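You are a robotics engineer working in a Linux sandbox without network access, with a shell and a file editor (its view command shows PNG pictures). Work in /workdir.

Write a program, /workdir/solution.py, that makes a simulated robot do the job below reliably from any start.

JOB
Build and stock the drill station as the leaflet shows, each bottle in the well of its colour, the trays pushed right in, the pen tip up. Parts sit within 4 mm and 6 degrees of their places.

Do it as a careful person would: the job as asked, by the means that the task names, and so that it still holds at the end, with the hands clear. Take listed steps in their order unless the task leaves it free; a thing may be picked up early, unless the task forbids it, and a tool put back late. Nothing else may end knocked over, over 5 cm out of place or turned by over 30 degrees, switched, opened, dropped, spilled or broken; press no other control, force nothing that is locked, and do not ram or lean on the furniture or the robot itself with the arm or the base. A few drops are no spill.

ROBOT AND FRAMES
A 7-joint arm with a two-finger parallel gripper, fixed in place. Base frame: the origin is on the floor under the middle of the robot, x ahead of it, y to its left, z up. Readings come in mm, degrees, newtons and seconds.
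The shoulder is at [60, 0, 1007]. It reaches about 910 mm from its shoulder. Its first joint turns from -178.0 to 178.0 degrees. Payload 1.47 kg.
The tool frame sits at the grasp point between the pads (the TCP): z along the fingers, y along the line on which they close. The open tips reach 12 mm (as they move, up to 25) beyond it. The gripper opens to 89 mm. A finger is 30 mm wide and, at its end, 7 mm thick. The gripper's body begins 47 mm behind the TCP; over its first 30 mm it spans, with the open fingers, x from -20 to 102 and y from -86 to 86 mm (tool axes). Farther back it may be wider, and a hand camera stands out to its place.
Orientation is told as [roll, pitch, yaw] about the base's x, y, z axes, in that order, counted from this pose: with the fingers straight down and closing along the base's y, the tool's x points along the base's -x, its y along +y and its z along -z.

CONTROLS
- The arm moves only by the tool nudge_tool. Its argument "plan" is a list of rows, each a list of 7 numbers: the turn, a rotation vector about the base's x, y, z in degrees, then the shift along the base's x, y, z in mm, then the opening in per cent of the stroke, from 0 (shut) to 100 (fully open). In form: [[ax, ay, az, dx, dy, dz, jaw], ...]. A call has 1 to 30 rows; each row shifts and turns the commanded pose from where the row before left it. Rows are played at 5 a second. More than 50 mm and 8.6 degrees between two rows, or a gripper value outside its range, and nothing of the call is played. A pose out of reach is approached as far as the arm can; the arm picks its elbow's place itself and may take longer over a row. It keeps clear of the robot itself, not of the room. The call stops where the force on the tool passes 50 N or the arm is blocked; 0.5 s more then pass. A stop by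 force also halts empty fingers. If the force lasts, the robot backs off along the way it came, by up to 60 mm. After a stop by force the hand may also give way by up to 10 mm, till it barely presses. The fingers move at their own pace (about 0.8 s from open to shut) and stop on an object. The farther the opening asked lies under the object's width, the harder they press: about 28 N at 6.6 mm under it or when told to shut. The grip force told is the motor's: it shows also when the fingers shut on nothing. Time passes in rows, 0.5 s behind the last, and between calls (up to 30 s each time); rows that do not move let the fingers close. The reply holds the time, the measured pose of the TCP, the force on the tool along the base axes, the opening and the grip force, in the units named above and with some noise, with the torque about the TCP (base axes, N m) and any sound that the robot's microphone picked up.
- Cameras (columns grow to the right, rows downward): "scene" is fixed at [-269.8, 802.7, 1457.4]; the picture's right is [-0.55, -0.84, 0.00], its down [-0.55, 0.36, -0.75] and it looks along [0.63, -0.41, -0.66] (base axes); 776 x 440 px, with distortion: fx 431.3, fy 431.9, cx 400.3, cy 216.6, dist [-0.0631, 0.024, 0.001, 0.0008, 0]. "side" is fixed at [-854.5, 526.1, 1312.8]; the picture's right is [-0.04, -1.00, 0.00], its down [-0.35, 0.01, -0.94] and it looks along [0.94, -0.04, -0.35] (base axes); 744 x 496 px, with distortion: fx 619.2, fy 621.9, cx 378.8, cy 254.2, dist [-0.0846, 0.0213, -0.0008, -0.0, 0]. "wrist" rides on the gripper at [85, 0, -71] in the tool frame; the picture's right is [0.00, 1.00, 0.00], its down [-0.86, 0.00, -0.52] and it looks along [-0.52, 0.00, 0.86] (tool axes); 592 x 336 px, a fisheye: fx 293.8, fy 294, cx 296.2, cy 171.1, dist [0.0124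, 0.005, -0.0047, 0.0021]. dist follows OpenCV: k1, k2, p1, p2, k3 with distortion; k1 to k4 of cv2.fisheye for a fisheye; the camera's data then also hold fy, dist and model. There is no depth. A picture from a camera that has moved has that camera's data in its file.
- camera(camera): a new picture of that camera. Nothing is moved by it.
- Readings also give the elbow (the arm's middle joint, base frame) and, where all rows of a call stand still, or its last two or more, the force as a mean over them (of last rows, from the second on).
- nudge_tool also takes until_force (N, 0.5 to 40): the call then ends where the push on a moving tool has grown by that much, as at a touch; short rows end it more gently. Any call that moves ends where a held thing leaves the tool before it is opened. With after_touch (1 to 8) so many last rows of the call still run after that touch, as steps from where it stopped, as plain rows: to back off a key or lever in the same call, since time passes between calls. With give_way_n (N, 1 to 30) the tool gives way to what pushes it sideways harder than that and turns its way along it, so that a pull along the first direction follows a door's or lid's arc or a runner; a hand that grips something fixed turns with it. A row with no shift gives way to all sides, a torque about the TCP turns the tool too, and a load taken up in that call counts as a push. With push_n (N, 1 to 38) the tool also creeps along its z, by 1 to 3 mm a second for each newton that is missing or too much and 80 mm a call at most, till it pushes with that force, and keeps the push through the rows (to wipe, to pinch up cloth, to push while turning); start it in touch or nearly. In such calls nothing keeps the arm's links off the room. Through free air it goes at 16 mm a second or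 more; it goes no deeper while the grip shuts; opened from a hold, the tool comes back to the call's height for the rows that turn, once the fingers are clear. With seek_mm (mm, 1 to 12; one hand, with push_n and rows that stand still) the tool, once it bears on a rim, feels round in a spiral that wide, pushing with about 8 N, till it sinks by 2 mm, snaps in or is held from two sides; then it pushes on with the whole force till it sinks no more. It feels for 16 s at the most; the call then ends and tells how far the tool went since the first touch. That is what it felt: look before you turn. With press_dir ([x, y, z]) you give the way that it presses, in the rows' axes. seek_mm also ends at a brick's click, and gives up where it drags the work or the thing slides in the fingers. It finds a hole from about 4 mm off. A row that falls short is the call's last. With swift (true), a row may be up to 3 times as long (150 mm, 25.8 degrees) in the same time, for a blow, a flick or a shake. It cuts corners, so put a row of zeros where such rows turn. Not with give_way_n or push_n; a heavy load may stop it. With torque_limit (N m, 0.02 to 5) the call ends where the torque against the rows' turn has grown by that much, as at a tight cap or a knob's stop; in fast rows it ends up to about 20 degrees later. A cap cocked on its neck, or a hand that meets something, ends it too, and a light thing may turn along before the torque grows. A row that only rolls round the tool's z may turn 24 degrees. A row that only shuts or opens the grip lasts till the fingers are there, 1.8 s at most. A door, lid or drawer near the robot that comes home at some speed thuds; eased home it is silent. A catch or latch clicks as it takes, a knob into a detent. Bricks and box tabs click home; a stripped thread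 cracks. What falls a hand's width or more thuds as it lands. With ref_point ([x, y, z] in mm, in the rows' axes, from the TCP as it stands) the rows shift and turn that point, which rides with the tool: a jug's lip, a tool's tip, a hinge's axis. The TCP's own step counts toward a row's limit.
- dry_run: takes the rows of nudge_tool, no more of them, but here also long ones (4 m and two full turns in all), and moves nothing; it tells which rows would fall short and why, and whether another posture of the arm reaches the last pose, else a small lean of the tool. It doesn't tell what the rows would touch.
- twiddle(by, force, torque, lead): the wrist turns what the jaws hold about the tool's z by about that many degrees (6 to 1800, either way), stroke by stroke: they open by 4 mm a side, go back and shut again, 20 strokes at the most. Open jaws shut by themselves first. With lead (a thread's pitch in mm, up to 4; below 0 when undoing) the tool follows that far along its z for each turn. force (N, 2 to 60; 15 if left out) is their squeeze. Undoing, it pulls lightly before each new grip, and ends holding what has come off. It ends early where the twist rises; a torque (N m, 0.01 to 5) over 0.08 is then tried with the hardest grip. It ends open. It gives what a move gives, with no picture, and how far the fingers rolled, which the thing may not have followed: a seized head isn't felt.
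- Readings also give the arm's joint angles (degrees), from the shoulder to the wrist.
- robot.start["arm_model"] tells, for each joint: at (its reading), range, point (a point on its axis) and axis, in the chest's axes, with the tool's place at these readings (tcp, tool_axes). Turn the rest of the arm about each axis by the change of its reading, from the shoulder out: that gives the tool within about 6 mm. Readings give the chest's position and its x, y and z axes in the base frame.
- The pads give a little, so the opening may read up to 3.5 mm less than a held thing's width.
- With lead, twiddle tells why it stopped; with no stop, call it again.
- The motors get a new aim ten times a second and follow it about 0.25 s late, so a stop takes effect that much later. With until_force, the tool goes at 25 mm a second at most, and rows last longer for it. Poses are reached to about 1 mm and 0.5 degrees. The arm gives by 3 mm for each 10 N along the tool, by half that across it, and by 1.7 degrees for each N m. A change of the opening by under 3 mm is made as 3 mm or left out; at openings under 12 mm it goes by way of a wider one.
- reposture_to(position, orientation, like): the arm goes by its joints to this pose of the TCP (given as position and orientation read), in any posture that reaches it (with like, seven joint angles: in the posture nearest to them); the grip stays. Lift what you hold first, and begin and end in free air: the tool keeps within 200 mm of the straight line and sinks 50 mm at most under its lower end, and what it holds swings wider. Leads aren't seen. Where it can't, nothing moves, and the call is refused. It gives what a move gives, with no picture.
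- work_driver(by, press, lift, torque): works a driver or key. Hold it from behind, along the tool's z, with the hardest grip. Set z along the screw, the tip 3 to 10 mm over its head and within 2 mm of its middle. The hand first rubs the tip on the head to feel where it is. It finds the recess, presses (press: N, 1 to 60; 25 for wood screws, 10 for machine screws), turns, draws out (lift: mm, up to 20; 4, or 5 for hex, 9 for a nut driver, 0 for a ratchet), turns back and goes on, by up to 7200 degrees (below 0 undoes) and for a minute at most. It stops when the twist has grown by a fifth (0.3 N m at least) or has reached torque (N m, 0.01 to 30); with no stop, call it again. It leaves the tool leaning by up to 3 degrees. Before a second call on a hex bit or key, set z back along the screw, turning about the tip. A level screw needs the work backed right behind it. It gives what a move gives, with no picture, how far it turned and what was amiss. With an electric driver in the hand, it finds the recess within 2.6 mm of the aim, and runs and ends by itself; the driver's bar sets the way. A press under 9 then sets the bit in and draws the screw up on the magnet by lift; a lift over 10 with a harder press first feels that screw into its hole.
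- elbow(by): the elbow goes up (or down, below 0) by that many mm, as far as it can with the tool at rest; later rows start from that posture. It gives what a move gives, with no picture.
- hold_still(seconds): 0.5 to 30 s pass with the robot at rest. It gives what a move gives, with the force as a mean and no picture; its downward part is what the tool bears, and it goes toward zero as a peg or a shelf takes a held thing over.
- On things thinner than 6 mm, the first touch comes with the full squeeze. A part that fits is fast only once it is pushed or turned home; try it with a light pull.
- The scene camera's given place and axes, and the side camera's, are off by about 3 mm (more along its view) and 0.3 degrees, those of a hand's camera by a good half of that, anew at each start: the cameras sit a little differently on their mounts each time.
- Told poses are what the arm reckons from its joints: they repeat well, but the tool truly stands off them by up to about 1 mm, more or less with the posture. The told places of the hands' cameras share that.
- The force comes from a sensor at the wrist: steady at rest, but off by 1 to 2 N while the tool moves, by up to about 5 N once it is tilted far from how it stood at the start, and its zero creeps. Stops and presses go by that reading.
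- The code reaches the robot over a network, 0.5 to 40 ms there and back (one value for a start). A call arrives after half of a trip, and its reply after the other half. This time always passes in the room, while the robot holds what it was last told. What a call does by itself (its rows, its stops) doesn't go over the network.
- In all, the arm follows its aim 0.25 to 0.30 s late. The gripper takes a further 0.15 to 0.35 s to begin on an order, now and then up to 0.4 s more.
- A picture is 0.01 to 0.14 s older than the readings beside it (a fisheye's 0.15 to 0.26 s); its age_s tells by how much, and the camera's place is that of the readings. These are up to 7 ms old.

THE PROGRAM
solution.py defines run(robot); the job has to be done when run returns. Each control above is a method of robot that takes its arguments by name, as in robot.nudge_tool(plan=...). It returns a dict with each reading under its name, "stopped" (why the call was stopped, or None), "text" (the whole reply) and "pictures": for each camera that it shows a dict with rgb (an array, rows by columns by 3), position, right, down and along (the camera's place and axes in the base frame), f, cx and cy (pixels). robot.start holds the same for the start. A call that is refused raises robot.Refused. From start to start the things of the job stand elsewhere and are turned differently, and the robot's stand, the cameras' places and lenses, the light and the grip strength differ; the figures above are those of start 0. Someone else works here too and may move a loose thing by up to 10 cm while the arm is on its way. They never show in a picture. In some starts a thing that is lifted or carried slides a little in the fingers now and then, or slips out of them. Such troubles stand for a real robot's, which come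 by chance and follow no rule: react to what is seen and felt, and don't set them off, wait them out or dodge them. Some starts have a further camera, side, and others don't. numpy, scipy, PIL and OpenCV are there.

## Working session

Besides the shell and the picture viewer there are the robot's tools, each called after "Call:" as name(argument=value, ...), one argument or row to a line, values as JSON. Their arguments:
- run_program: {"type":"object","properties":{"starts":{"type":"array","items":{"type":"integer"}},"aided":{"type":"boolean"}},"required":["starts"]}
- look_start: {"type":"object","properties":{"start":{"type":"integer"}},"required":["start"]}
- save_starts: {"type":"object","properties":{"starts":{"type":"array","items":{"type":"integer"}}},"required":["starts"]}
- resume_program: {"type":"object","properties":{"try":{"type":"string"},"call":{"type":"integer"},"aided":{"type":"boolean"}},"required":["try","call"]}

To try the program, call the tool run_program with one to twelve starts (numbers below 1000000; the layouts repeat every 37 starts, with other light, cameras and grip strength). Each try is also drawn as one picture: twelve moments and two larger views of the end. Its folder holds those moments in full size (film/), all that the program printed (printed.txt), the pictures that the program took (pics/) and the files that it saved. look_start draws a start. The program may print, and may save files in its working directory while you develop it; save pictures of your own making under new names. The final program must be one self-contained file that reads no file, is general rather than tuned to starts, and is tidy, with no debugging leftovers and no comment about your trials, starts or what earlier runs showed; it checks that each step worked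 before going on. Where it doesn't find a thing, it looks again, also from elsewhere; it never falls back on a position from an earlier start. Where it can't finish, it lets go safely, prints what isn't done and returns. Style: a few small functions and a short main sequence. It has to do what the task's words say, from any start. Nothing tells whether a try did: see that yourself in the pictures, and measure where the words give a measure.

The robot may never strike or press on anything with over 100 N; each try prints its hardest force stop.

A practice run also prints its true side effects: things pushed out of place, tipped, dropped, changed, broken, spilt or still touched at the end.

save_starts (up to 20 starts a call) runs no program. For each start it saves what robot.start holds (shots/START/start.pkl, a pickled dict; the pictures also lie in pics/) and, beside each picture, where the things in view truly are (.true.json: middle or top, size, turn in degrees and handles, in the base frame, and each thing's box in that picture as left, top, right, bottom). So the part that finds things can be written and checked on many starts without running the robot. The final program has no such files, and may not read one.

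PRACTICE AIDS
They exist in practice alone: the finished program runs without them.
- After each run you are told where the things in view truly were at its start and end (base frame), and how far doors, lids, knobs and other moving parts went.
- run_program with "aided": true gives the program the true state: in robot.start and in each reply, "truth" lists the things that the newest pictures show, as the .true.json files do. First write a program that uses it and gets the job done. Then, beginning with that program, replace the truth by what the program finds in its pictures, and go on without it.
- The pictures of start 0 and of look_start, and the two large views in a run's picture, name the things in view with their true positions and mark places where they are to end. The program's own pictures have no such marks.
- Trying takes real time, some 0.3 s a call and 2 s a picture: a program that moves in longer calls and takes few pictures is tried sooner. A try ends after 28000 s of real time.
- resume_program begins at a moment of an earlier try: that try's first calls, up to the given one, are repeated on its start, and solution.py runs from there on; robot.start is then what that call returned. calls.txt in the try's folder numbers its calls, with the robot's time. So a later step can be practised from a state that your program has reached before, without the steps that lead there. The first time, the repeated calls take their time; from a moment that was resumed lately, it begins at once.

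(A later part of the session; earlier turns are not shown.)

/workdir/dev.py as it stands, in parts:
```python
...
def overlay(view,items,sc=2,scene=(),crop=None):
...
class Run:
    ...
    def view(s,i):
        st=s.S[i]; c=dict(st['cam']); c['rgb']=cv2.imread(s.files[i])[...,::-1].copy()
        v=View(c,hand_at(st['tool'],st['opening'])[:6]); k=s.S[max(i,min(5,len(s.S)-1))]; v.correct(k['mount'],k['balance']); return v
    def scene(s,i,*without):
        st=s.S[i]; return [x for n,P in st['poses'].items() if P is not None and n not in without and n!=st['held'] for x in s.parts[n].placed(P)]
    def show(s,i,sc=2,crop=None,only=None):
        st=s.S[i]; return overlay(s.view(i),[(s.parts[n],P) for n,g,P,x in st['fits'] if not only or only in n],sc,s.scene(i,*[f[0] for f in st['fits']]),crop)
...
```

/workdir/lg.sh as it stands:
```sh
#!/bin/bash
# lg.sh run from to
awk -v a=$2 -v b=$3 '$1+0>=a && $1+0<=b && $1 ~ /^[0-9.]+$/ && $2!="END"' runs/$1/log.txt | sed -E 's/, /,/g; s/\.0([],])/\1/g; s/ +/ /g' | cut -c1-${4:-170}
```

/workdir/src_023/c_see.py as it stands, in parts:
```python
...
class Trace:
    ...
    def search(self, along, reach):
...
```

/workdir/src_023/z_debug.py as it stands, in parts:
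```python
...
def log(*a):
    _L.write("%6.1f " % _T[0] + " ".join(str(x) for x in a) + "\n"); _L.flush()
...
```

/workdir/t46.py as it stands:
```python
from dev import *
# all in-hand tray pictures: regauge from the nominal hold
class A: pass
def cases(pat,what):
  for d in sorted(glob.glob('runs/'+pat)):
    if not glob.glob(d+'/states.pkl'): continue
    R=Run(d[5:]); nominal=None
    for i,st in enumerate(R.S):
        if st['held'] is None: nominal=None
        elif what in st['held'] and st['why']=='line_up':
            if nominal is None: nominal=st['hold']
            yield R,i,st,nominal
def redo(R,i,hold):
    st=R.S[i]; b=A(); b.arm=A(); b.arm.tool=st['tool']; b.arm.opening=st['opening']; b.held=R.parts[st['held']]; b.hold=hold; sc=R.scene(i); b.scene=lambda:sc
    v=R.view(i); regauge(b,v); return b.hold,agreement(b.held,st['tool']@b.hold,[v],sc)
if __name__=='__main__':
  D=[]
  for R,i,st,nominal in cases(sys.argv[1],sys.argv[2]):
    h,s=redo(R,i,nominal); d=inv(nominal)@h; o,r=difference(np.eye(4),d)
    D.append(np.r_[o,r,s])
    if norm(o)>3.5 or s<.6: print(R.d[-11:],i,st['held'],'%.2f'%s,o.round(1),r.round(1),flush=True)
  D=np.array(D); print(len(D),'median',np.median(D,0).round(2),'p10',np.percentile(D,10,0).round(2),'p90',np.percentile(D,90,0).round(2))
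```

```bash
cd /workdir; ./lg.sh 023_start4 786 832 200; echo; ./lg.sh 023_start18 676 720 200
```

```text
 786.0 grip 0 -> 14.0 27.7 F [0.3,0.1,-0.2]
 788.0 glide [-215.6,-26.5,33.7] err [-0.6,-1.1,-0.1] [-0.2,-0.1,0.1] F [0.1,-0.2,-0.6] w 14.0 J-29,-138 
 789.3 glide [-215.7,-26.4,97.9] err [-0.7,-1,0.1] [-0.2,-0.1,0.1] F [0.3,-0.2,0.1] w 14.0 J-21,-144 
 791.7 swing [0.1,-186.1,162.1] err [0.1,-0.2,-0.4] [0,0.1,0.2] F [0.4,0.3,-0.5] w 14.0 J[91,-45,-47,155,-45,51,-146] dJ 2 
 792.5 fit tried blue tray pic 88 score 0.51 d [0.1,0.1,0.3] [0.5,-0,0]
 792.5 fit tried blue tray pic 88 score 0.65 d [-0,-0.3,0.9] [1.2,0,-0]
 792.5 fit tried blue tray pic 88 score 0.71 d [0.1,-0.2,1.6] [1.7,0,-0]
 792.5 fit track_base base pic 88 score 0.63 d [0.1,0.9,0] [0,-0,0.1]
 792.5 SETBACK the blue tray has shifted in the fingers
 793.8 glide [-0.4,-186.8,168.8] err [-0.1,0.1,0.1] [0,0.1,0.1] F [0.1,0.3,-0.3] w 14.0 J-43,-146 
 793.8 ONWARD final [0,42,10] lean 14
 794.6 swing [-0.7,-190.3,165.2] err [-0.7,-0.2,-0] [0.2,-0.1,-0.1] F [0.3,0.3,0] w 14.0 J[92,-46,-47,155,-44,54,-146] dJ 2 
 795.4 fit tried blue tray pic 89 score 0.61 d [-0.1,-0.6,-0.2] [0.1,0,0]
 795.4 fit tried blue tray pic 89 score 0.74 d [0.3,-0,0.4] [0.7,0,-0.1]
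 795.4 fit track_base base pic 89 score 0.64 d [0.2,-0.4,-0] [0,-0,0.1]
 796.8 glide [0.1,-189.2,165] err [-0,0.2,-0.2] [0.3,0,-0.1] F [0.2,0.3,-0.2] w 14.0 J-44,-146 
 802.1 glide [0,-189.7,45.8] err [-0.1,-0.3,0.2] [0.3,-0.1,-0] F [0.1,0.1,-0.4] w 14.0 J-55,-140 6 
 802.9 fit tried blue tray pic 90 score 0.63 d [0.1,0.1,0.9] [0.4,-0,0]
 802.9 fit tried blue tray pic 90 score 0.70 d [0.4,0,1.7] [1.4,0,-0.1]
 802.9 fit track_base base pic 90 score 0.76 d [-0.5,0.4,0.1] [-0,-0,-0.1]
 804.1 glide [-0.2,-185,45.4] err [-0.3,0.4,0.3] [-0.1,-0,0] F [0.1,0.1,-0.5] w 14.0 J-52,-141 
 807.5 glide [-0.3,-171.7,44.4] err [-0.3,-0,-0.7] [-0.1,-0,0] F [0.1,-0.2,-0.6] w 14.0 J-49,-144 3 
 812.0 glide [-0.9,-92.4,44.1] err [-0.9,0.9,-1] [-0.1,-0,0] F [0.2,-0.1,-0.5] w 14.0 J-43,-147 3 
 813.9 glide [-0.9,-92.4,43.2] err [-0.9,0.9,3.1] [0.3,-0,0] F [0,-0.3,0.1] w 14.0 J-44,-146 2 STOP 7
 813.9 INSERT slide_in True to go 9.1 took 11
 815.0 grip 24.0 -> 24.1 0.1 F [0,0.2,0]
 816.0 glide [0.1,-104.2,44.4] err [0.1,0.2,-0.7] [-0.4,-0,0] F [0.1,0.1,0] w 24.1 J-41,-149 
 817.3 grip 0 -> 14.0 27.6 F [-0.1,0,0.1]
 818.1 glide [0.2,-104.1,44.3] err [0.1,0.3,-0.8] [-0.4,-0,0] F [0.1,0.1,-0.3] w 14.0 J-41,-148 
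 821.9 glide [-0.6,-90.4,45.2] err [-0.6,-7.4,0.1] [-0.6,0.1,-0.1] F [-0.9,-0.8,-0.2] w 14.0 J-44,-147 4 STOP 13
 823.1 glide [-0.3,-90.2,44.7] err [0.3,-6.9,-0.5] [-0.1,-0.1,0.1] F [-1.5,-1,-0.3] w 14.0 J-44,-147 4 STOP 4
 824.4 glide [0.1,-114.7,44.9] err [0.4,0.5,0.2] [0.6,0,-0] F [0.3,0,-0.4] w 14.0 J-41,-149 
 826.2 glide [0.7,-175.4,168.3] err [1,-0.2,0.6] [0.6,0,-0] F [0.5,-0.1,-0.5] w 13.7 J-42,-147 
 827.6 fit track_base base pic 91 score 0.65 d [0.2,-0.3,-0] [0,-0,-0]
 827.6 fit misfit blue tray pic 91 score 0.23 d [-1.5,0.9,0.6] [0,-0.1,-0.9]
 827.6 fit misfit blue tray pic 91 score 0.19 d [-0.6,-0.5,-0.2] [0.5,-0.1,-0.4]
 827.6 fit misfit blue tray pic 91 score 0.18 d [-0.4,0.5,0.1] [-0.1,0.1,-0]
 827.6 MISFIT blue tray None [-0,42,10]
 830.1 swing [-28.9,-129.5,177.4] err [] [] F [-3.3,0.4,3.6] w 13.7 J[68,-27,-23,156,-20,24,-74] dJ 1 
 831.5 TEXT heard: thud
 831.5 TEXT stopped: the held thing left the tool; the commanded pose is now the measured one
 831.5 swing [-24.4,-115.4,166.3] err [-24.8,-22.9,32.3] [-10.1,-27,55.3] F [-0.3,0,-0.4] w 0.0 J[64,-20,-20,152,-10,26,-52] dJ 52 the held thing left the tool; the commanded pose is now the 
 831.5 swing [-24.4,-115.4,166.3] err [-24.8,-22.9,32.3] [-10.1,-27,55.3] F [-0.3,0,-0.4] w 0.0 J[64,-20,-20,152,-10,26,-52] dJ 52 the held thing left the tool; the commanded pose is now the 
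 831.5 SETBACK a move was stopped: the held thing left the tool; the commanded pose is now the measured one
 831.5 PLAN pink tray PARK[-30,-108,-17]up1.0 lean 25/25 cost 12.2 w 13.8 [72,41,1,74,11,87,24] [19,9,2,126,27,58,51]

 677.8 glide [-225.2,8.3,32.9] err [0.6,-0.5,-0.2] [-0.1,0.1,0.3] F [-0.6,-0.3,-0.7] w 14.1 J-19,-133 
 679.1 glide [-225.5,8.6,97] err [0.2,-0.3,-0.1] [-0.1,0.1,0.3] F [-0.6,-0.3,-1] w 14.1 J-15,-137 
 681.4 swing [-0.3,-185.7,162] err [-0.3,0.2,-0.5] [-0.2,0.2,-0.2] F [-0.5,-0.2,-1] w 14.1 J[96,-60,-46,161,-49,61,-145] dJ 2 
 682.1 fit tried blue tray pic 71 score 0.59 d [-0.2,0.4,0] [0.3,0,-0.1]
 682.1 fit tried blue tray pic 71 score 0.73 d [-0.4,-0.1,0.8] [1,0,0]
 682.1 fit track_base base pic 71 score 0.65 d [3.9,1.6,0.1] [-0,-0,-0]
 682.1 SETBACK the blue tray has shifted in the fingers
 683.4 glide [-4.2,-187.6,168.6] err [-0.3,-0,0.2] [-0.1,0.1,0.2] F [-0.4,-0.4,-0.5] w 14.1 J-48,-146 
 683.4 ONWARD final [0,42,10] lean 14
 684.3 swing [0.3,-189.8,165.7] err [-0.1,0.2,0.2] [-0,0.1,-0.3] F [-0.7,-0.4,-1.1] w 14.1 J[96,-61,-46,160,-49,64,-145] dJ 2 
 685.0 fit tried blue tray pic 72 score 0.72 d [-0.3,-0.6,0] [0.1,-0,0.2]
 685.0 fit track_base base pic 72 score 0.73 d [0.4,-0.1,0.1] [-0,-0,0]
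 685.8 glide [0.4,-189.1,165.3] err [0,0.3,-0.1] [0,0.1,-0] F [-0.2,-0.4,-0.4] w 14.1 J-49,-145 
 691.1 glide [0.4,-189.8,45.4] err [-0.1,-0.4,-0.2] [0,-0.1,-0.1] F [-0.4,-0.7,-0.2] w 14.1 J-72,-135 6 
 691.9 fit tried blue tray pic 73 score 0.76 d [-0.2,0.3,0.5] [0.1,-0,0.2]
 691.9 fit track_base base pic 73 score 0.73 d [-0.4,2,0] [-0,-0,0.5]
 692.7 glide [0.2,-185.9,44.4] err [-0.2,-0.3,-0.7] [0.1,-0.2,0.1] F [-0.4,-0.6,-0.2] w 14.1 J-72,-136 
 697.0 glide [0.4,-171.6,45.2] err [-0.1,-0.4,0.1] [0.1,-0.2,0.2] F [-0.6,-0.4,-0.4] w 14.1 J-71,-135 3 
 701.2 glide [1.3,-104.9,45.9] err [0.8,-11.6,0.8] [0.2,-0.1,0] F [-1.9,1.5,-0.3] w 14.1 J-66,-136 3 STOP 19
 703.0 glide [1.2,-94.7,45.7] err [-0.1,-1.1,-0.2] [0,0.1,0] F [-3.1,0.7,0.3] w 14.1 J-66,-136 5 
 704.4 glide [1.2,-93.8,45.1] err [-0.1,-0.2,4.2] [0.3,0.1,0] F [-1.4,0.1,-0.1] w 14.1 J-67,-135 2 STOP 5
 704.4 INSERT slide_in True to go 10.2 took 12
 705.5 grip 24.1 -> 23.9 0.0 F [-0.5,-0.6,0]
 706.5 glide [0.3,-106.4,44.6] err [-0.1,-0.3,-0.5] [-0.6,-0.1,-0.1] F [-0.4,-0.1,-0.2] w 23.9 J-65,-136 
 707.8 grip 0 -> 14.1 27.6 F [-0.3,0.1,-0.2]
 708.5 glide [0.3,-106.4,44.6] err [-0.1,-0.3,-0.5] [-0.6,-0.1,-0.1] F [-0.4,-0.1,-0.1] w 14.1 J-65,-136 
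 713.9 glide [-0.5,-91.8,44.8] err [-0.9,-7.8,-0.3] [-0.3,-0.2,-0.2] F [-1.7,-1.6,0.1] w 14.1 J-65,-136 4 STOP 13
 715.0 glide [-0.4,-91.4,45.1] err [0.1,-7.8,0.3] [-0.1,0,-0] F [-2.2,-1.7,-0.3] w 14.1 J-65,-136 4 STOP 3
 716.4 glide [0.4,-115.7,45.2] err [0.8,0.7,0.1] [0.2,-0,0.1] F [-0.2,-0.5,-0.1] w 14.1 J-66,-135 
 718.1 glide [1.3,-176.4,169] err [1.7,0,0.9] [0.3,0.2,0.1] F [-0.3,-0.4,-0.3] w 14.1 J-49,-145 
 719.5 fit track_base base pic 74 score 0.71 d [-0.1,-1.6,0.1] [-0,-0,-0.5]
 719.5 fit misfit blue tray pic 74 score 0.23 d [-0.1,-0.1,-0.1] [-0,-0.1,-0.1]
 719.5 fit misfit blue tray pic 74 score 0.22 d [-0,0.9,0.4] [0.5,-0.1,0.1]
 719.5 fit misfit blue tray pic 74 score 0.20 d [-0.6,-0.9,-0.4] [0.4,-0.1,-0.5]
 719.5 MISFIT blue tray None [-0,42,10]
```

View /workdir/runs/023_start18/film.png

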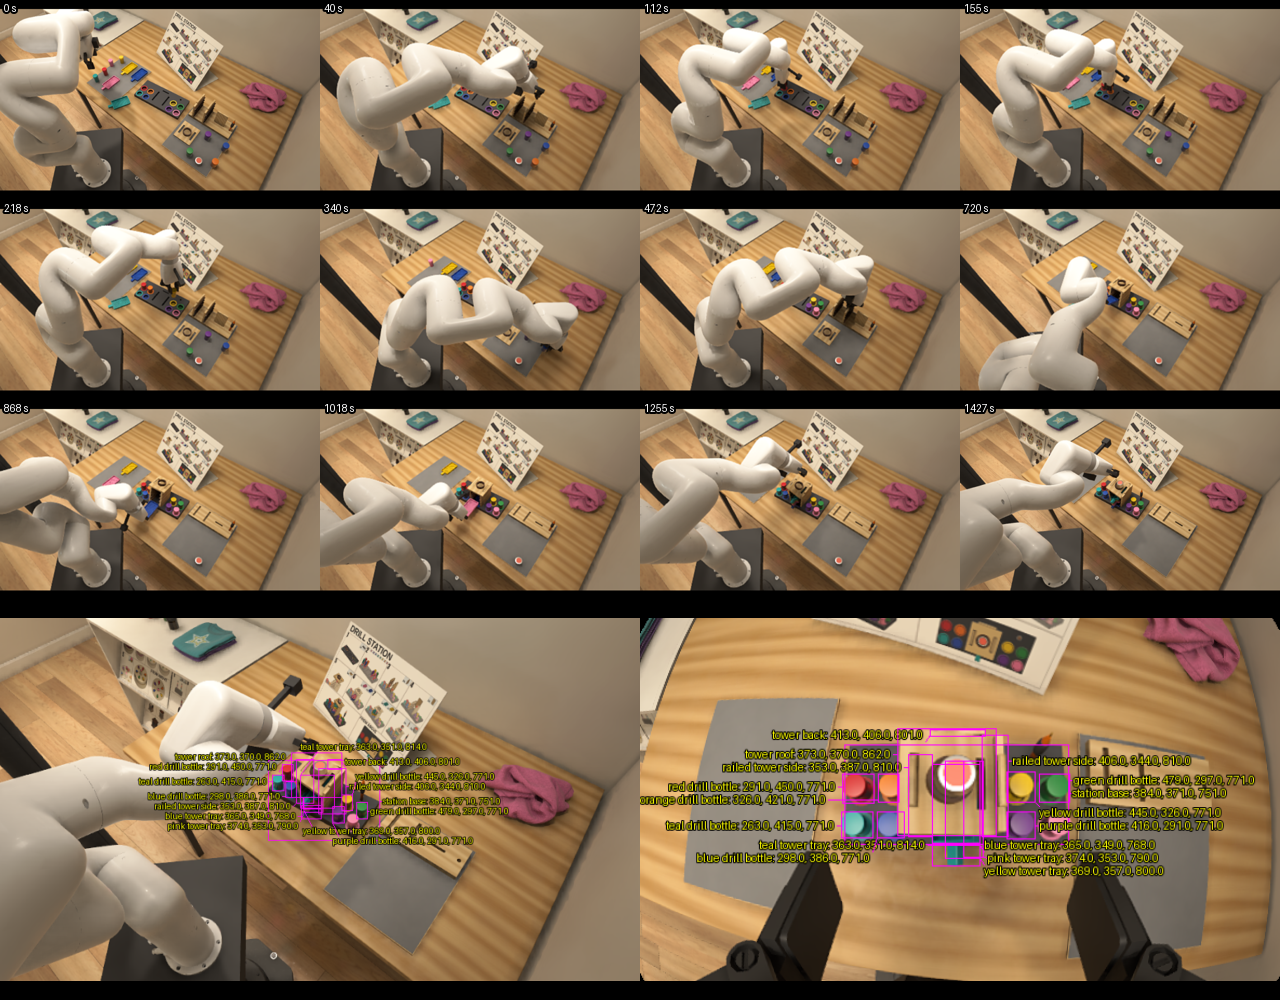

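```bash
cd /workdir; ./lg.sh 023_start4 770 788 170; echo; ./lg.sh 023_start4 905 927 170; echo; for d in runs/023_start*; do awk '/PLAN/{p=$3" "$4; l=$0} /glide/ && / 3 (STOP.*)?$/ {g=$0} /grip 0 ->/ && p ~ /tray/ && g!="" && !seen[l]++ {print p, g}' $d/log.txt | sed -E 's/, /,/g; s/ +/ /g' | awk '{print $1,$5,$7,$10,$15,$16}' | tr '\n' '|'; echo; done; ls runs/023_start4
```

```text
 771.7 swing [-214.7,-27,97.6] err [0.2,-0.5,0.2] [0.1,0.1,0.2] F [0.2,0.2,-0.1] w 30.0 J[45,16,22,121,-21,31,-146] dJ 3 
 772.4 fit take blue tray pic 86 score 0.80 d [0.3,0.9,0.1] [0,-0,0.1]
 773.2 glide [-214.4,-25.5,98.1] err [0,0.1,0.7] [0.1,0.1,-0] F [0.1,0,-0.2] w 30.0 J-20,-145 
 777.8 glide [-214,-25.7,45.1] err [0.5,-0.2,-0.5] [-0,0.1,-0.1] F [0.4,0.1,0.1] w 30.0 J-27,-140 5 
 779.3 fit take blue tray pic 87 score 0.58 d [-0.1,0.2,0.2] [0,0,-0.5]
 780.1 glide [-214.6,-24.8,45.3] err [0.5,0.7,-0.3] [-0.1,-0.1,0] F [0,0.1,-0.3] w 30.0 J-27,-139 
 782.8 glide [-215.6,-26,19.3] err [-0.5,-0.6,-0.5] [-0.1,-0,0.2] F [0.1,0,-0.2] w 30.0 J-31,-136 5 
 784.7 glide [-215.4,-26.1,13.6] err [-0.3,-0.6,-0.2] [-0.1,-0.1,0.1] F [0.1,0.1,-0.2] w 30.0 J-31,-136 3 
 786.0 grip 0 -> 14.0 27.7 F [0.3,0.1,-0.2]
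 788.0 glide [-215.6,-26.5,33.7] err [-0.6,-1.1,-0.1] [-0.2,-0.1,0.1] F [0.1,-0.2,-0.6] w 14.0 J-29,-138 

 905.1 swing [82.4,125.9,316.1] err [] [] F [0.5,0.9,-0.2] w 30.0 J[23,10,20,110,73,-1,92] dJ 1 
 907.3 swing [77.4,-108.7,157.9] err [] [] F [0.4,0.6,0.3] w 30.0 J[17,26,34,98,148,-65,111] dJ 3 
 908.1 swing [77.6,-108.3,127.2] err [0.1,0,-0.2] [-0,-0,0.1] F [0.1,0.9,-0.1] w 30.0 J[19,28,33,100,146,-62,113] dJ 2 
 908.8 fit take pink tray pic 99 score 0.80 d [-0.3,0.4,0.3] [-0,0,-0.3]
 909.6 glide [77.6,-108.3,127.4] err [0.4,-0.1,-0] [0.1,0.1,0.3] F [0.1,1,-0.1] w 30.0 J146,113 
 914.5 glide [77.5,-108.3,39.2] err [0.2,-0.1,-0.5] [-0.1,0.1,-0.2] F [0,1.1,0] w 30.0 J139,121 5 
 916.0 fit take pink tray pic 100 score 0.84 d [-0.2,0,0.8] [0,0,0.2]
 916.8 glide [77.5,-108,39.6] err [0.5,0,-0.1] [-0,0.1,0.2] F [0,1.1,0] w 30.0 J139,121 
 918.8 glide [77.4,-108.4,13.8] err [0.4,-0.3,-0.8] [-0.1,0.1,0.2] F [0.1,1.2,0.1] w 30.0 J137,124 5 
 920.7 glide [77.5,-107.9,8.3] err [0.5,0.2,-0.3] [-0,0.1,0.2] F [0.5,1,-0.1] w 30.0 J137,124 3 
 922.0 grip 0 -> 14.0 27.7 F [0.2,0.7,0.3]
 924.0 glide [77.2,-108.3,28.6] err [0.2,-0.3,0] [-0,0.1,0.2] F [0.2,0.8,-0.3] w 14.0 J138,122 
 925.2 TEXT stopped in row 4: the held thing left the tool; the commanded pose is now the measured one
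 925.2 glide [77.6,-108.4,95.9] err [0.6,-0.3,-32.7] [-0,0.1,0.2] F [0.2,0.8,-0.5] w 0.0 J144,115 STOP 4: the held thing left the tool; the commanded pose is 
 925.9 grip 0 -> 0.0 22.2 F [0.1,1,-0.1]
 925.9 SETBACK the pink tray slipped out of the fingers


blue [-216.0,-14.8,12.8] [-0.3,-0.4,-1.0] [0.0,0.7,0.0]  |pink [-286.4,-179.6,14.3] [-0.5,-0.1,-0.1] [-0.4,0.5,0.4]  |yellow [-303.1,-24.5,14.4] [0.1,0.5,-0.3] [-0.3,0.8,0.4]  |teal [-59.1,-166.7,12.1] [0.5,-0.2,-0.6] [-0.6,0.1,-0.3]  |
blue [-184.2,-5.3,14.0] [-0.2,-0.6,-0.3] [-0.3,-0.4,0.9]  |pink [-279.6,-154.8,13.9] [-0.0,-0.4,-0.7] [-0.2,-0.3,0.7]  |yellow [-271.8,-0.5,13.8] [-0.1,-0.3,-0.8] [0.0,-0.6,0.9]  |teal [-134.3,-132.0,9.8] [0.1,0.3,-0.2] [0.2,-0.4,1.0]  |teal [66.1,-138.7,5.7] [-0.3,-0.1,-1.3] [0.4,-0.3,1.2]  |teal [83.9,-166.2,8.0] [-0.0,0.3,-0.4] [0.9,-0.5,1.0]  |
blue [-224.6,128.3,13.5] [0.3,0.2,-0.0] [0.7,-0.2,-0.2]  |pink [-313.8,-149.1,14.5] [-0.0,0.6,0.7] [0.2,0.2,-0.3]  |yellow [-301.9,3.2,14.9] [0.2,-0.5,-0.0] [0.4,-0.2,-0.2]  |teal [-240.7,-65.4,12.9] [0.2,0.2,-0.4] [0.2,-0.1,-0.4]  |
blue [-228.3,93.7,10.3] [0.3,-0.5,-0.7] [0.2,0.2,0.2]  |blue [-31.8,-134.6,7.0] [0.2,0.2,-0.9] [-0.2,0.5,0.8]  |pink [-313.4,-163.6,14.3] [-0.4,0.3,-0.0] [-0.4,-0.2,0.1]  |pink [-292.8,-215.4,12.8] [0.2,-0.3,-1.5] [0.3,-0.4,-0.4]  |yellow [-306.2,-7.9,14.1] [0.3,0.2,-0.4] [0.2,-0.3,-0.1]  |yellow [-296.3,-31.4,15.0] [-0.2,0.0,0.3] [0.1,-0.4,0.0]  |teal [-224.6,-166.7,13.0] [0.2,-0.0,-1.1] [0.1,-0.7,0.1]  |
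blue [-225.9,8.6,13.2] [-0.2,-0.2,0.1] [-0.2,-0.3,-0.2]  |blue [29.6,-100.0,43.8] [-0.1,0.5,-0.7] [-0.4,-0.1,-0.8]  |blue [83.6,-164.7,8.1] [0.3,0.6,0.3] [-0.8,-0.1,-0.1]  |pink [-329.2,-138.0,14.3] [-0.8,-0.0,0.1] [-0.6,-0.3,0.3]  |yellow [-313.6,19.4,13.3] [0.1,0.1,-0.4] [-0.3,-0.2,0.2]  |teal [-208.9,-209.9,16.9] [-0.6,-0.1,0.5] [-0.4,-0.1,0.0]  |
blue [-234.2,-17.7,14.2] [0.2,0.5,0.3] [-0.1,-0.5,-0.1]  |blue [-256.0,-55.4,12.9] [0.0,0.1,-0.9] [-0.7,-0.6,0.1]  |pink [-323.2,-174.4,15.0] [0.3,0.4,0.3] [-0.6,-0.7,0.1]  |yellow [-322.0,-20.2,15.2] [0.1,-0.1,0.3] [-0.5,-1.1,-0.3]  |teal [-195.2,-185.5,12.5] [0.2,0.3,-0.2] [-0.7,-0.7,-0.3]  |teal [-198.6,-200.1,13.8] [-0.1,0.2,-0.3] [-0.8,-0.9,-0.2]  |
blue [-213.6,-36.1,12.7] [0.2,-0.4,-0.6] [-0.1,0.3,-0.3]  |pink [-263.7,-231.9,15.2] [0.1,-0.3,0.4] [-0.8,-0.2,-0.1]  |yellow [-300.9,-44.2,14.8] [-0.1,0.3,-0.1] [-0.1,-0.7,-0.1]  |teal [-208.4,-154.3,17.0] [0.0,-0.0,-0.2] [-0.2,0.2,0.5]  |
blue [-230.3,-33.7,12.8] [-0.0,0.2,-0.7] [-0.9,-0.3,0.1]  |pink [-328.1,-121.2,14.5] [-0.0,-0.0,-0.1] [-0.1,0.3,-0.1]  |yellow [-316.3,-47.8,15.4] [0.3,0.1,0.5] [-1.0,-0.8,0.3]  |teal [-164.6,-219.1,14.9] [-0.0,-0.1,0.4] [-1.4,-0.5,0.4]  |
blue [-189.5,62.1,12.6] [0.1,0.1,-1.1] [0.3,-0.2,0.4]  |blue [-31.4,-134.3,7.0] [0.2,0.3,-0.7] [-0.1,-0.5,0.2]  |pink [-317.3,-213.7,13.4] [-0.2,0.5,-1.1] [-0.2,-0.1,0.2]  |yellow [-308.8,-60.3,15.1] [-0.3,-0.4,0.5] [0.1,-0.3,0.1]  |teal [-228.9,-219.2,13.3] [-0.1,0.1,-1.0] [-0.2,-0.4,0.2]  |
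blue [-215.4,-26.1,13.6] [-0.3,-0.6,-0.2] [0.1,0.1,-0.2]  |pink [-312.2,-78.3,15.5] [0.6,0.1,0.3] [0.3,0.5,1.1]  |pink [77.5,-107.9,8.3] [0.5,0.2,-0.3] [0.5,1.0,-0.1]  |pink [85.9,-110.9,8.1] [-0.0,-0.2,-0.7] [0.5,1.0,0.3]  |

calls.txt
film
film.png
log.txt
pics
printed.txt
solution.py
start.pkl
states.pkl
```

```bash
cd /workdir; ./lg.sh 023_start6 95 160 170 | head -50; echo; grep -E "PLAN|SETBACK|ONWARD|TEXT|RAKE|MISFIT|INSERT| search" runs/023_start11/log.txt | awk '$1>600' | sed -E 's/, /,/g; s/\.0([],])/\1/g; s/ +/ /g' | cut -c1-130 | head -30
```

```text
 95.1 glide [-399.8,-65.9,128.8] err [0.1,-0.4,0.1] [0.1,-0.1,0] F [0.3,-0.2,-0.3] w 28.3 J0,13 
 96.6 swing [-120.4,1.5,128.2] err [0.6,-0.5,-0.5] [0.2,0.1,-0.1] F [-0.2,0.1,0.3] w 28.3 J[16,5,0,125,0,50,16] dJ 0 
 98.1 fit tried red bottle pic 11 score 0.65 d [0.5,0.3,-0.2] [0.4,-0,0]
 98.1 fit track_base base pic 11 score 0.83 d [-0.3,0.1,0] [0,-0,0]
 99.3 glide [-121.7,1.7,128.3] err [-0.2,-0.4,-0.4] [-0,0,0] F [0,-0.1,0.1] w 28.3 J0,15 
 102.5 glide [-121.7,1.9,68] err [-0.2,-0.2,-0.2] [0.1,0,0] F [0,-0.1,-0.1] w 28.3 J0,15 6 
 103.3 fit tried red bottle pic 12 score 0.64 d [0.3,0.4,0.4] [0.3,0,0]
 103.3 fit track_base base pic 12 score 0.77 d [0.1,-0.3,0.2] [0,-0,0]
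 104.6 glide [-121.8,1.6,62.3] err [-0,-0.2,-0.6] [-0.2,0,-0] F [0,0,0] w 28.3 J0,15 
 108.1 glide [-121.7,1.2,56.3] err [0.1,-0.6,0.4] [-0.2,0,-0] F [0.1,0.1,0.4] w 28.3 J0,15 3 
 112.0 glide [-121.9,2.4,43.8] err [-0.1,0.6,3.4] [-0.2,0,-0] F [-0.3,-0.2,0.7] w 28.3 J0,15 5 STOP 16
 112.0 INSERT lower_in True to go -0.1 took 9
 113.1 grip 38.6 -> 38.4 0.1 F [-0.1,-0.1,0.2]
 114.5 glide [-121.7,1.9,69.2] err [0.2,-0.5,0.4] [0.1,-0,-0] F [-0.1,-0.2,0.3] w 38.4 J0,15 
 115.7 glide [-121.6,1.3,127.4] err [0.3,-1.1,-0.4] [0.1,-0,-0.1] F [0.1,-0.2,0] w 38.0 J0,15 
 116.5 fit track_base base pic 13 score 0.82 d [0.1,0.1,0] [0,-0,-0.1]
 116.5 fit misfit red bottle pic 13 score 0.73 d [-0.2,-0.1,-0.1] [-0.1,0,0]
 116.5 MISFIT red bottle 0.06 [-121.2,1.9,-16.1]
 116.5 PLAN orange bottle PARK[5,-108,-8]up0.0 lean 0/0 cost 4.9 w 28.6 [-57,26,0,102,-0,53,-145] [-6,-15,0,152,-0,42,-97]
 144.8 grip 44.6 -> 44.3 0.1 F [0,-0.4,0.4]
 147.4 swing [204,73.2,179.8] err [] [] F [0.3,-0.2,0.4] w 44.1 J[-20,12,-0,108,0,52,-65] dJ 1 
 149.7 swing [485.7,-141,94.3] err [0.3,-0.3,-0.5] [0,0.2,-0.2] F [-0.2,-0.5,0.4] w 44.1 J[-56,26,-2,102,1,53,-146] dJ 2 
 150.5 fit take orange bottle pic 14 score 0.60 d [0,-0.1,-0] [-0,-0,-0.4]
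 151.3 glide [485.5,-140.8,94.4] err [0.1,0.1,-0.4] [-0.1,0.2,0.2] F [-0.2,-0.5,0.4] w 44.1 J1,-145 
 154.7 glide [485.2,-141.3,42.6] err [-0.2,-0.4,-0.1] [-0.1,0.2,0.2] F [0.2,-0.5,0.3] w 44.1 J0,-144 5 
 156.2 fit take orange bottle pic 15 score 0.73 d [0.1,-0,0] [0,0,0.5]
 157.1 glide [485.3,-141.2,43.1] err [-0.2,-0.5,0.4] [-0.1,0.2,-0.3] F [0.2,-0.6,0.1] w 44.1 J0,-144 

 601.1 SETBACK a move was stopped: stopped in row 11: the force on the tool changed by as much as was asked; the commanded pose no
 602.5 ONWARD final [33,-8,0] lean 10
 609.3 SETBACK a move was stopped: stopped in row 11: the force on the tool changed by as much as was asked; the commanded pose no
 610.7 ONWARD final [33,-8,0] lean 10
 617.5 SETBACK a move was stopped: stopped in row 11: the force on the tool changed by as much as was asked; the commanded pose no
 618.9 ONWARD final [33,-8,0] lean 10
 625.7 SETBACK a move was stopped: stopped in row 11: the force on the tool changed by as much as was asked; the commanded pose no
 627.1 ONWARD PARK [270.2,44.7,0.6] lean 11
 637.8 SETBACK a move was stopped: stopped in row 11: the force on the tool changed by as much as was asked; the commanded pose no
 639.1 ONWARD PARK [270.1,44.6,0.6] lean 10
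 646.6 SETBACK a move was stopped: stopped in row 10: the force on the tool changed by as much as was asked; the commanded pose no
 648.0 ONWARD PARK [270,44.5,0.6] lean 10
 654.8 SETBACK a move was stopped: stopped in row 11: the force on the tool changed by as much as was asked; the commanded pose no
 656.3 ONWARD PARK [270.1,44.6,0.7] lean 10
 738.2 INSERT lower_in False to go 12.9 took 75
 739.5 SETBACK the right side does not go in
 740.9 ONWARD PARK [270.5,44.4,0.7] lean 9
 832.7 INSERT lower_in False to go 11.3 took 86
 833.7 SETBACK the right side does not go in
 835.1 ONWARD PARK [270.3,44.8,0.7] lean 8
 842.2 SETBACK the right side has shifted in the fingers
 844.3 ONWARD PARK [270.6,44.3,0.8] lean 5
 936.1 INSERT lower_in False to go 16.3 took 84
 936.8 SETBACK the right side does not go in
 938.2 ONWARD PARK [270.5,44.5,0.8] lean 4
 947.5 SETBACK a move was stopped: stopped in row 11: the force on the tool changed by as much as was asked; the commanded pose no
 948.9 ONWARD PARK [269.9,44.7,0.9] lean 5
1037.2 INSERT lower_in False to go 16.1 took 82
1038.0 SETBACK the right side does not go in
1039.3 ONWARD PARK [270.7,44.5,0.9] lean 7
```

```bash
cd /workdir; ./lg.sh 023_start6 160 230 190 | head -40; echo; ./lg.sh 023_start11 568 612 190 | head -60
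```

```text
 161.5 glide [485.7,-140,17.1] err [0.2,0.7,0.3] [-0,-0.3,0.2] F [-0.1,-0.3,0.2] w 44.1 J0,-144 5 
 163.5 glide [485.7,-140,9.6] err [0.2,0.7,-1.2] [-0,-0.3,0.2] F [0.3,0.2,-0.4] w 44.1 J0,-144 3 
 164.9 grip 0 -> 28.3 22.7 F [0.2,-0.4,0.2]
 166.9 glide [485.4,-140.4,30.8] err [-0.1,0.3,0] [-0,-0.3,0.2] F [0,-0.2,0] w 28.3 J0,-144 
 168.1 glide [485.5,-140.3,94.5] err [-0,0.4,-0.3] [-0,0,0.2] F [0.3,-0.4,0.2] w 28.3 J0,-144 
 169.8 TEXT stopped: the held thing left the tool; the commanded pose is now the measured one
 169.8 swing [140,-62.9,108.4] err [95.2,45.1,13.4] [0.1,-0.9,0.3] F [2.6,5.7,-0.2] w 0.0 J[-22,-4,4,139,-1,45,-109] dJ 16 the held thing left the tool; the commanded pose is now the 
 170.5 grip 0 -> 0.0 17.1 F [0.3,-0.2,0.1]
 170.5 SETBACK the orange bottle slipped out of the fingers
 171.7 TEXT heard: thud
 171.7 grip 10.0 -> 10.1 0.1 F [0.2,-0.3,0.1]
 173.5 glide [149.4,-63.9,168.5] err [0.1,-0,0.5] [0,0,0] F [0.3,-0.3,0.4] w 10.1 J0,-109 
 174.6 swing [115,-57.7,182] err [-0.3,0.2,-0.1] [-0,-0.1,-0.1] F [0.2,-0.3,0.1] w 10.1 J[-17,-11,1,133,0,58,-96] dJ 1 
 176.3 grip 89.0 -> 88.8 0.0 F [0.1,-0.3,0]
 179.6 swing [108.5,-130.6,190.6] err [0.1,-0.2,0] [0.2,0.2,0.1] F [0.3,0.1,1.1] w 88.8 J[-17,-50,-0,171,-3,29,-16] dJ 1 
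 182.6 swing [183.7,-58.1,182.5] err [0.2,-0.2,0.4] [0.2,0.1,-0.2] F [0.2,0,0.1] w 88.8 J[-25,-6,1,128,0,58,55] dJ 1 
 183.4 search orange bottle 3 False
 195.2 swing [100.8,-60.7,242.1] err [0.1,0.3,0.2] [-0.2,-0.2,0] F [-0.1,-0.2,0.8] w 88.8 J[-14,-38,1,159,-4,25,-11] dJ 0 
 197.7 swing [149.6,-97.4,255.4] err [0.3,-0,-0.1] [0.1,0.1,-0.3] F [0.3,-0.4,0.2] w 88.8 J[-21,-19,-1,128,-0,71,-22] dJ 1 
 198.5 search orange bottle 5 False
 216.0 swing [-57.1,-93.1,280.5] err [0.3,-0.7,-0.3] [-0.1,0,0.1] F [0.4,0.1,0.4] w 88.8 J[10,-40,0,145,1,54,9] dJ 0 
 218.5 swing [307.2,-64.1,274.6] err [0.7,0.1,0.4] [0.2,0.1,0.1] F [0.5,0,0.9] w 88.8 J[-36,-13,-1,126,-3,47,-36] dJ 1 
 222.8 swing [-122.7,-58,230.2] err [0.4,0,-0] [0.2,0,-0.2] F [0.4,-0.1,0.2] w 88.8 J[18,-16,0,131,-0,60,-41] dJ 0 
 225.8 swing [412.8,-52.8,231.6] err [1.6,-0.4,0] [-0.1,0.1,-0.1] F [0.8,-0.3,0] w 88.8 J[-44,14,-1,96,0,65,14] dJ 1 
 228.2 search orange bottle 9 False
 228.2 SETBACK giving up at the orange bottle
 228.2 BASE [506.9,8.5,761.4]

 568.3 fit track_base base pic 58 score 0.81 d [0.1,0.4,0] [-0,-0,-0]
 568.3 fit misfit left side pic 58 score 0.85 d [-0.1,0.3,0.1] [0,0.1,0.4]
 568.3 MISFIT left side 0.1 [-33.3,-7.7,0.1]
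 568.3 PLAN right side lean 10/10 cost 6.6 w 8.0 [44,41,-31,70,26,65,146] [45,36,0,69,0,84,0]
 570.3 grip 24 -> 24.4 0.0 F [0.2,0.2,0]
 573.8 swing [269.3,40.1,177.4] err [-0.1,-0.1,-0] [0.1,0.3,0.1] F [0.1,0.2,0.3] w 24.4 J[42,40,-28,71,24,65,147] dJ 3 
 574.6 fit take right side pic 59 score 0.74 d [0.2,-0.1,-0.1] [0,0,0.4]
 575.4 glide [269.2,39.9,177.6] err [-0.5,-0.1,0.2] [0.1,0.3,-0.3] F [0.3,0.1,0.4] w 24.4 J24,147 
 578.2 glide [269.6,39.9,137.7] err [-0.1,-0.1,0.4] [0.1,0.3,-0.3] F [0.2,0.3,0.4] w 24.4 J25,145 5 
 579.0 fit take right side pic 60 score 0.80 d [-0.4,0,-0.1] [-0,-0,0]
 579.8 glide [269.6,39.9,138] err [0.3,-0.1,0.7] [0.1,0.3,-0.3] F [0.2,0.4,0.5] w 24.4 J25,145 
 584.3 glide [268.9,40.7,111] err [-0.4,0.7,-0.3] [-0,0.3,0.2] F [0.2,0,0.7] w 24.4 J28,143 5 
 586.2 glide [269.2,40.3,104.8] err [-0.1,0.3,-0.5] [0.1,0.2,0.1] F [0.3,-0.1,0.3] w 24.4 J28,143 3 
 587.6 grip 0 -> 8.0 28.2 F [0.3,0.2,0.7]
 589.6 glide [268.9,40.1,124.9] err [-0.4,0.1,-0.4] [-0,0.3,0.2] F [-0.7,-0.1,-0.3] w 8.0 J27,144 
 590.8 glide [269.6,40.1,177.3] err [0.3,0.1,0] [-0.2,-0.1,0.2] F [-0.1,0.2,-0.2] w 8.0 J25,146 
 593.0 swing [140.3,27.5,195.2] err [] [] F [0.1,0.4,-0.3] w 8.0 J[42,38,-13,65,11,80,74] dJ 2 
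 595.2 swing [32.4,-3.5,176.6] err [-0.6,0.2,-0.4] [0,0.1,-0.1] F [-0.1,0.7,0.1] w 8.0 J[44,36,2,69,-1,84,1] dJ 2 
 596.0 fit tried right side pic 61 score 0.63 d [-0.1,-0.2,0.7] [-0.5,-0.1,-0.4]
 596.0 fit tried right side pic 61 score 0.71 d [0.4,-2.5,-1.4] [-1.2,0.1,0.2]
 596.0 fit track_base base pic 61 score 0.82 d [-0.7,-0,-0] [-0,-0,-0]
 597.4 glide [33.2,-4,177.1] err [0,0.3,0.1] [-0,0.2,-0.1] F [0.1,0,0] w 8.0 J0,0 
 600.3 glide [33.4,-4.9,132.1] err [0.2,-0.5,7.1] [-0.1,0.2,-0.1] F [-0.5,0.1,-0.9] w 8.0 J0,0 6 STOP 11
 601.1 grip 0 -> 8.0 28.1 F [-0.1,0.4,-0.1]
 601.1 SETBACK a move was stopped: stopped in row 11: the force on the tool changed by as much as was asked; the commanded pose now lies on the row's line,as far along as the tool got
 602.5 glide [32.9,-4.5,167.5] err [-0.5,0.4,0.6] [0.1,0,-0] F [0.1,0.4,-0.3] w 8.0 J0,0 
 602.5 ONWARD final [33,-8,0] lean 10
 603.3 swing [32.8,-4.9,176] err [-0.4,-0.5,-0] [-0,0.2,-0.1] F [-0.5,-0.1,-0.3] w 8.0 J[44,36,2,71,-1,83,0] dJ 2 
 604.1 fit tried right side pic 62 score 0.58 d [0.3,1,-0.3] [0.7,-0.1,-0.3]
 604.1 fit tried right side pic 62 score 0.68 d [0.9,-2.2,-1.4] [-1.2,0,0.3]
 604.1 fit track_base base pic 62 score 0.84 d [0.4,-0.1,-0] [-0,-0,0.1]
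 605.6 glide [32.6,-4.5,175.7] err [-0.4,0.1,-0.3] [0.3,-0.1,0.1] F [-0.1,0.5,0.1] w 8.0 J-1,0 
 608.5 glide [32.8,-4.3,132.2] err [-0.1,0.3,6.9] [0.1,-0.1,-0.1] F [-0.1,0.1,0.5] w 8.0 J-1,0 6 STOP 11
 609.3 grip 0 -> 8.0 28.2 F [-0.1,0.2,0.3]
 609.3 SETBACK a move was stopped: stopped in row 11: the force on the tool changed by as much as was asked; the commanded pose now lies on the row's line,as far along as the tool got
 610.7 glide [32.4,-4.8,167.7] err [-0.4,-0.4,-0.3] [0.1,0,0.2] F [-0.1,0.1,0] w 8.0 J-1,0 
 610.7 ONWARD final [33,-8,0] lean 10
 611.5 swing [32.9,-4.8,176] err [-0,-0.1,-0.3] [0.2,-0.1,0] F [0.2,0.3,-0.3] w 8.0 J[44,36,3,70,-1,84,0] dJ 3 
```

```bash
cd /workdir; cat t44.py t49.py; python - <<'E'
from dev import *
R=Run('023_start11')
ims=[]
for i in (60,61,62,57):
    st=R.S[i]; v=R.view(i)
    if st['held']:
        p=R.parts[st['held']]; im=overlay(v,[(p,st['tool']@R.S[i+1]['hold'] if R.S[i+1]['held'] else st['tool']@st['hold'])],2,R.scene(i))
    else: im=R.show(i)
    ims.append(im[100:672,250:930]); print(i,st['held'],st['why'])
cv2.imwrite('a.png',np.vstack([np.hstack(ims[:2]),np.hstack(ims[2:])])[...,::-1])
E
```

```text
from dev import *
R=Run(sys.argv[1]); ims=[R.show(int(i),1) for i in sys.argv[2:]]
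for im,i in zip(ims,sys.argv[2:]): cv2.putText(im,i,(5,20),0,.7,(255,255,0),2)
while len(ims)%2: ims.append(ims[0]*0)
save(np.vstack([np.hstack(ims[i:i+2]) for i in range(0,len(ims),2)]),'a.png') if 0 else cv2.imwrite('a.png',np.vstack([np.hstack(ims[i:i+2]) for i in range(0,len(ims),2)])[...,::-1])
from t46 import *
ims=[]
for a in sys.argv[1:]:
    r,i=a.split(':'); i=int(i)
    R,i,st,nom=[c for c in cases(r,'') if c[1]==i][0]
    v=R.view(i); p=R.parts[st['held']]; sc=R.scene(i); tips=st['tool']@shift(z=tip_reach(st['opening'])-6)
    P0,s0=fit(p,st['tool']@nom,[v],sc,(3,1,3,.5,4,1.5),tips); h,s=redo(R,i,nom)
    v.lens['rgb']=(255*(v.lens['rgb']/255.)**.6).astype(np.uint8)
    for P in (P0,st['tool']@h): ims.append(overlay(v,[(p,P)],6,sc)[1220:2016,1630:1930])
    print(a,round(s0,2),round(s,2),(inv(st['tool']@nom)@P0)[:3,3].round(1))
cv2.imwrite('a.png',np.hstack(ims)[...,::-1])
60 None take
61 right side line_up
62 right side line_up
57 left side line_up
```

View /workdir/a.png

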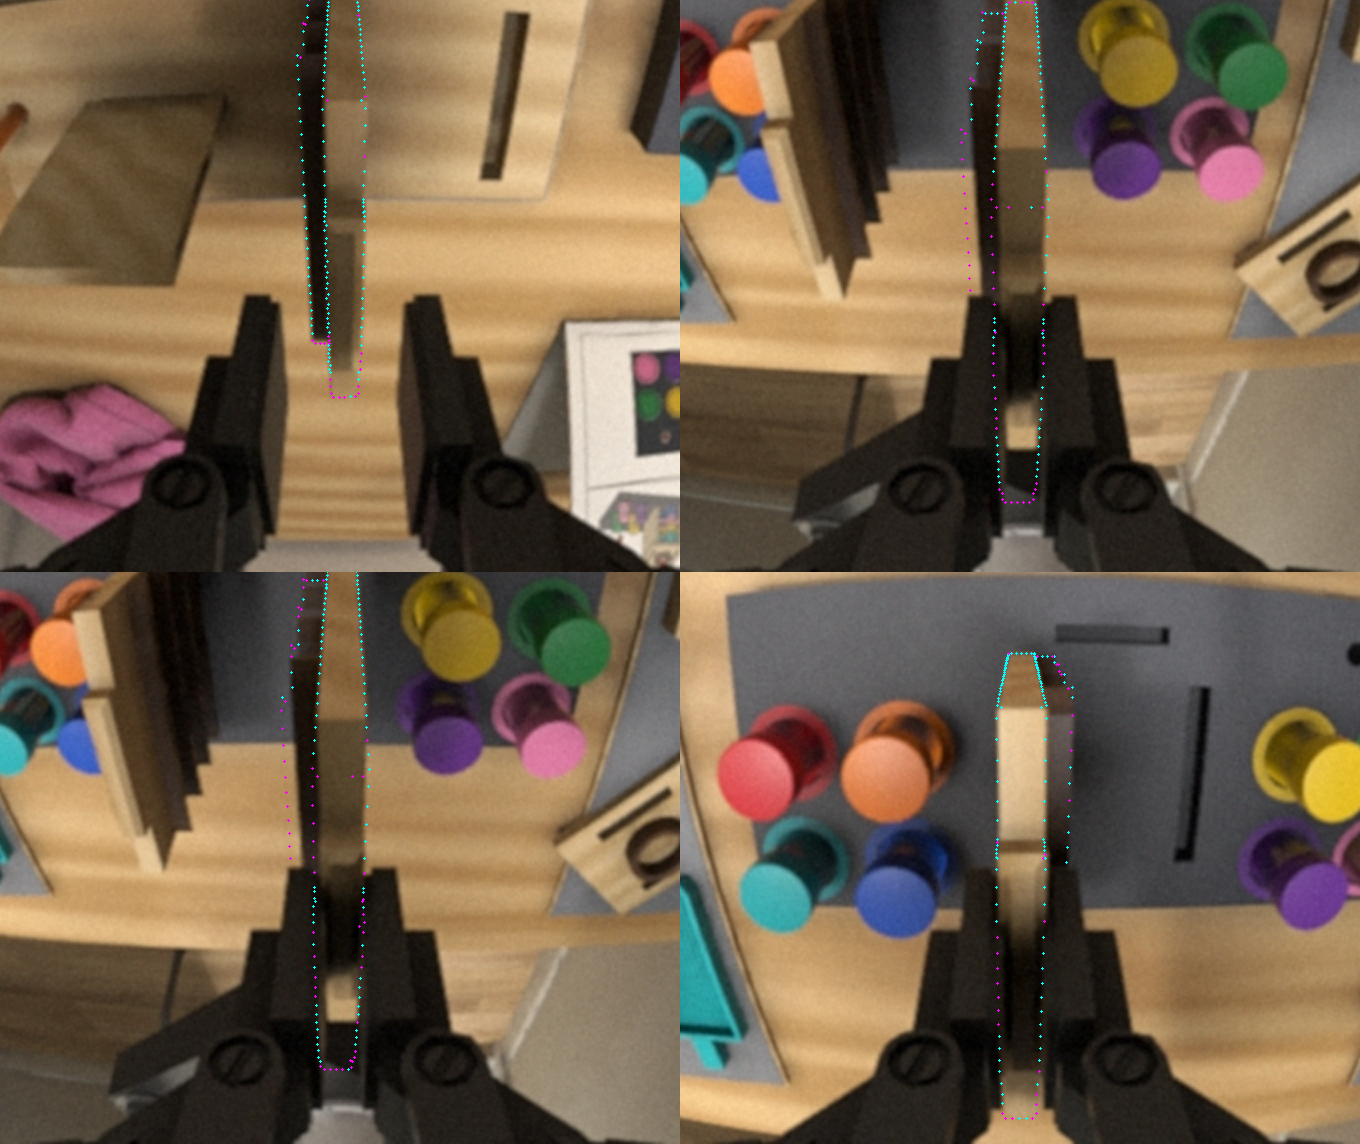

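```bash
cd /workdir; cat > t55.py <<'E'
import glob,re,numpy as np
for d in sorted(glob.glob('runs/0[12]*')):
    try: L=open(d+'/log.txt').read().split('\n')
    except: continue
    last=None; prev=None
    for i,l in enumerate(L):
        m=re.match(r'\s*([\d.]+)\s+(glide|swing) (\[[^\]]*\]).* w ([\d.]+)',l)
        if m and 'left the tool' in l and (last is None or float(m[1])-last>3):
            last=float(m[1]); p=np.array(eval(m[3]))
            name=[re.search(r'PLAN (\w+( side| bottle| tray| pot)?)',x) for x in L[:i]]; name=[x for x in name if x][-1][1]
            nxt=[x for x in L[i:i+120] if ' search '+name in x and 'False' not in x][:1]
            q=re.search(r'\((\[[^\]]*\]), .yaw (\S+) tilt (\S+)',nxt[0]) if nxt else None
            print(d[5:],name,m[2],p.round().astype(int).tolist(),'from',prev.round().astype(int).tolist(),'->',q and (np.round(eval(q[1])).astype(int).tolist(),q[3],'d=%.0f'%np.linalg.norm((eval(q[1])-p)[:2])))
        if m: prev=np.array(eval(m[3]))
E
python t55.py; ls runs | cut -c1-3 | uniq -c | tail -14 | tr '\n' ' '
```

```text
015_start14 pink tray swing [-295, -166, 98] from [-295, -166, 98] -> ([-297, -109, -16], '0.0', 'd=57')
017_start14 yellow tray glide [-330, 99, 98] from [-330, 99, 34] -> ([-324, 9, -16], '0.0', 'd=91')
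021_start24 red bottle glide [-466, -118, 95] from [-466, -118, 31] -> ([-489, -119, -8], '90.0', 'd=22')
021_start24 teal bottle glide [-460, -207, 94] from [-460, -207, 31] -> ([-484, -199, -8], '90.0', 'd=25')
021_start28 pen swing [197, 71, 162] from [394, 35, 156] -> None
021_start4 pink tray glide [-282, 12, 97] from [-282, 13, 34] -> ([-266, -90, -16], '0.0', 'd=103')
021_start4 pen swing [148, 61, 148] from [386, 73, 153] -> None
022_start11 left side glide [210, 41, 177] from [210, 41, 126] -> None
022_start28 blue tray glide [-228, 6, 33] from [-229, 6, 13] -> ([-227, 126, -16], '0.0', 'd=119')
022_start28 yellow tray glide [-321, 116, 95] from [-321, 116, 31] -> ([-329, 2, -16], '0.0', 'd=114')
022_start4 pink tray glide [-314, -74, 29] from [-313, -74, 14] -> ([-308, -195, -16], '0.0', 'd=122')
022_start4 yellow tray swing [-190, 92, 188] from [-318, 91, 175] -> ([-168, 67, -16], '0.0', 'd=33')
022_start6 roof swing [244, -98, 103] from [244, -98, 103] -> ([243, -98, -16], '0.0', 'd=1')
022_start8 purple bottle glide [327, -52, 129] from [327, -51, 65] -> ([321, -38, -16], '0.0', 'd=15')
022_start8 blue tray glide [-205, -15, 33] from [-205, -14, 13] -> ([-199, 104, -16], '0.0', 'd=119')
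022_start8 pen swing [134, 57, 156] from [406, 44, 154] -> ([175, 80, -15], '90.0', 'd=46')
023_start11 orange bottle glide [468, -189, 95] from [468, -188, 31] -> ([529, -203, -8], '90.0', 'd=62')
023_start17 roof swing [129, -38, 164] from [229, -97, 102] -> ([136, 108, 36], '58.5', 'd=145')
023_start17 pink tray swing [-312, -163, 99] from [-312, -164, 98] -> ([-324, -97, -16], '0.0', 'd=67')
023_start17 yellow tray glide [-306, -8, 98] from [-307, -8, 34] -> ([-304, 91, -16], '0.0', 'd=99')
023_start19 blue tray glide [-235, -18, 98] from [-235, -18, 34] -> ([-206, 55, -16], '0.0', 'd=78')
023_start19 teal tray glide [-195, -186, 97] from [-195, -186, 33] -> ([-201, -78, -16], '0.0', 'd=108')
023_start19 wax pot glide [223, -156, 41] from [223, -156, 23] -> ([220, -156, -16], '0.0', 'd=4')
023_start4 blue tray swing [-24, -115, 166] from [-29, -130, 177] -> None
023_start4 pink tray glide [78, -108, 96] from [77, -108, 29] -> ([-24, -108, -22], '0.0', 'd=102')
023_start4 pink tray glide [86, -110, 116] from [86, -112, 29] -> ([93, -116, -3], '159.9', 'd=9')
023_start6 orange bottle swing [140, -63, 108] from [486, -140, 94] -> None
      1 010       1 011       1 012       1 013       2 014       4 015       1 016      12 017       6 018       3 019       3 020      12 021      12 022      12 023 
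```

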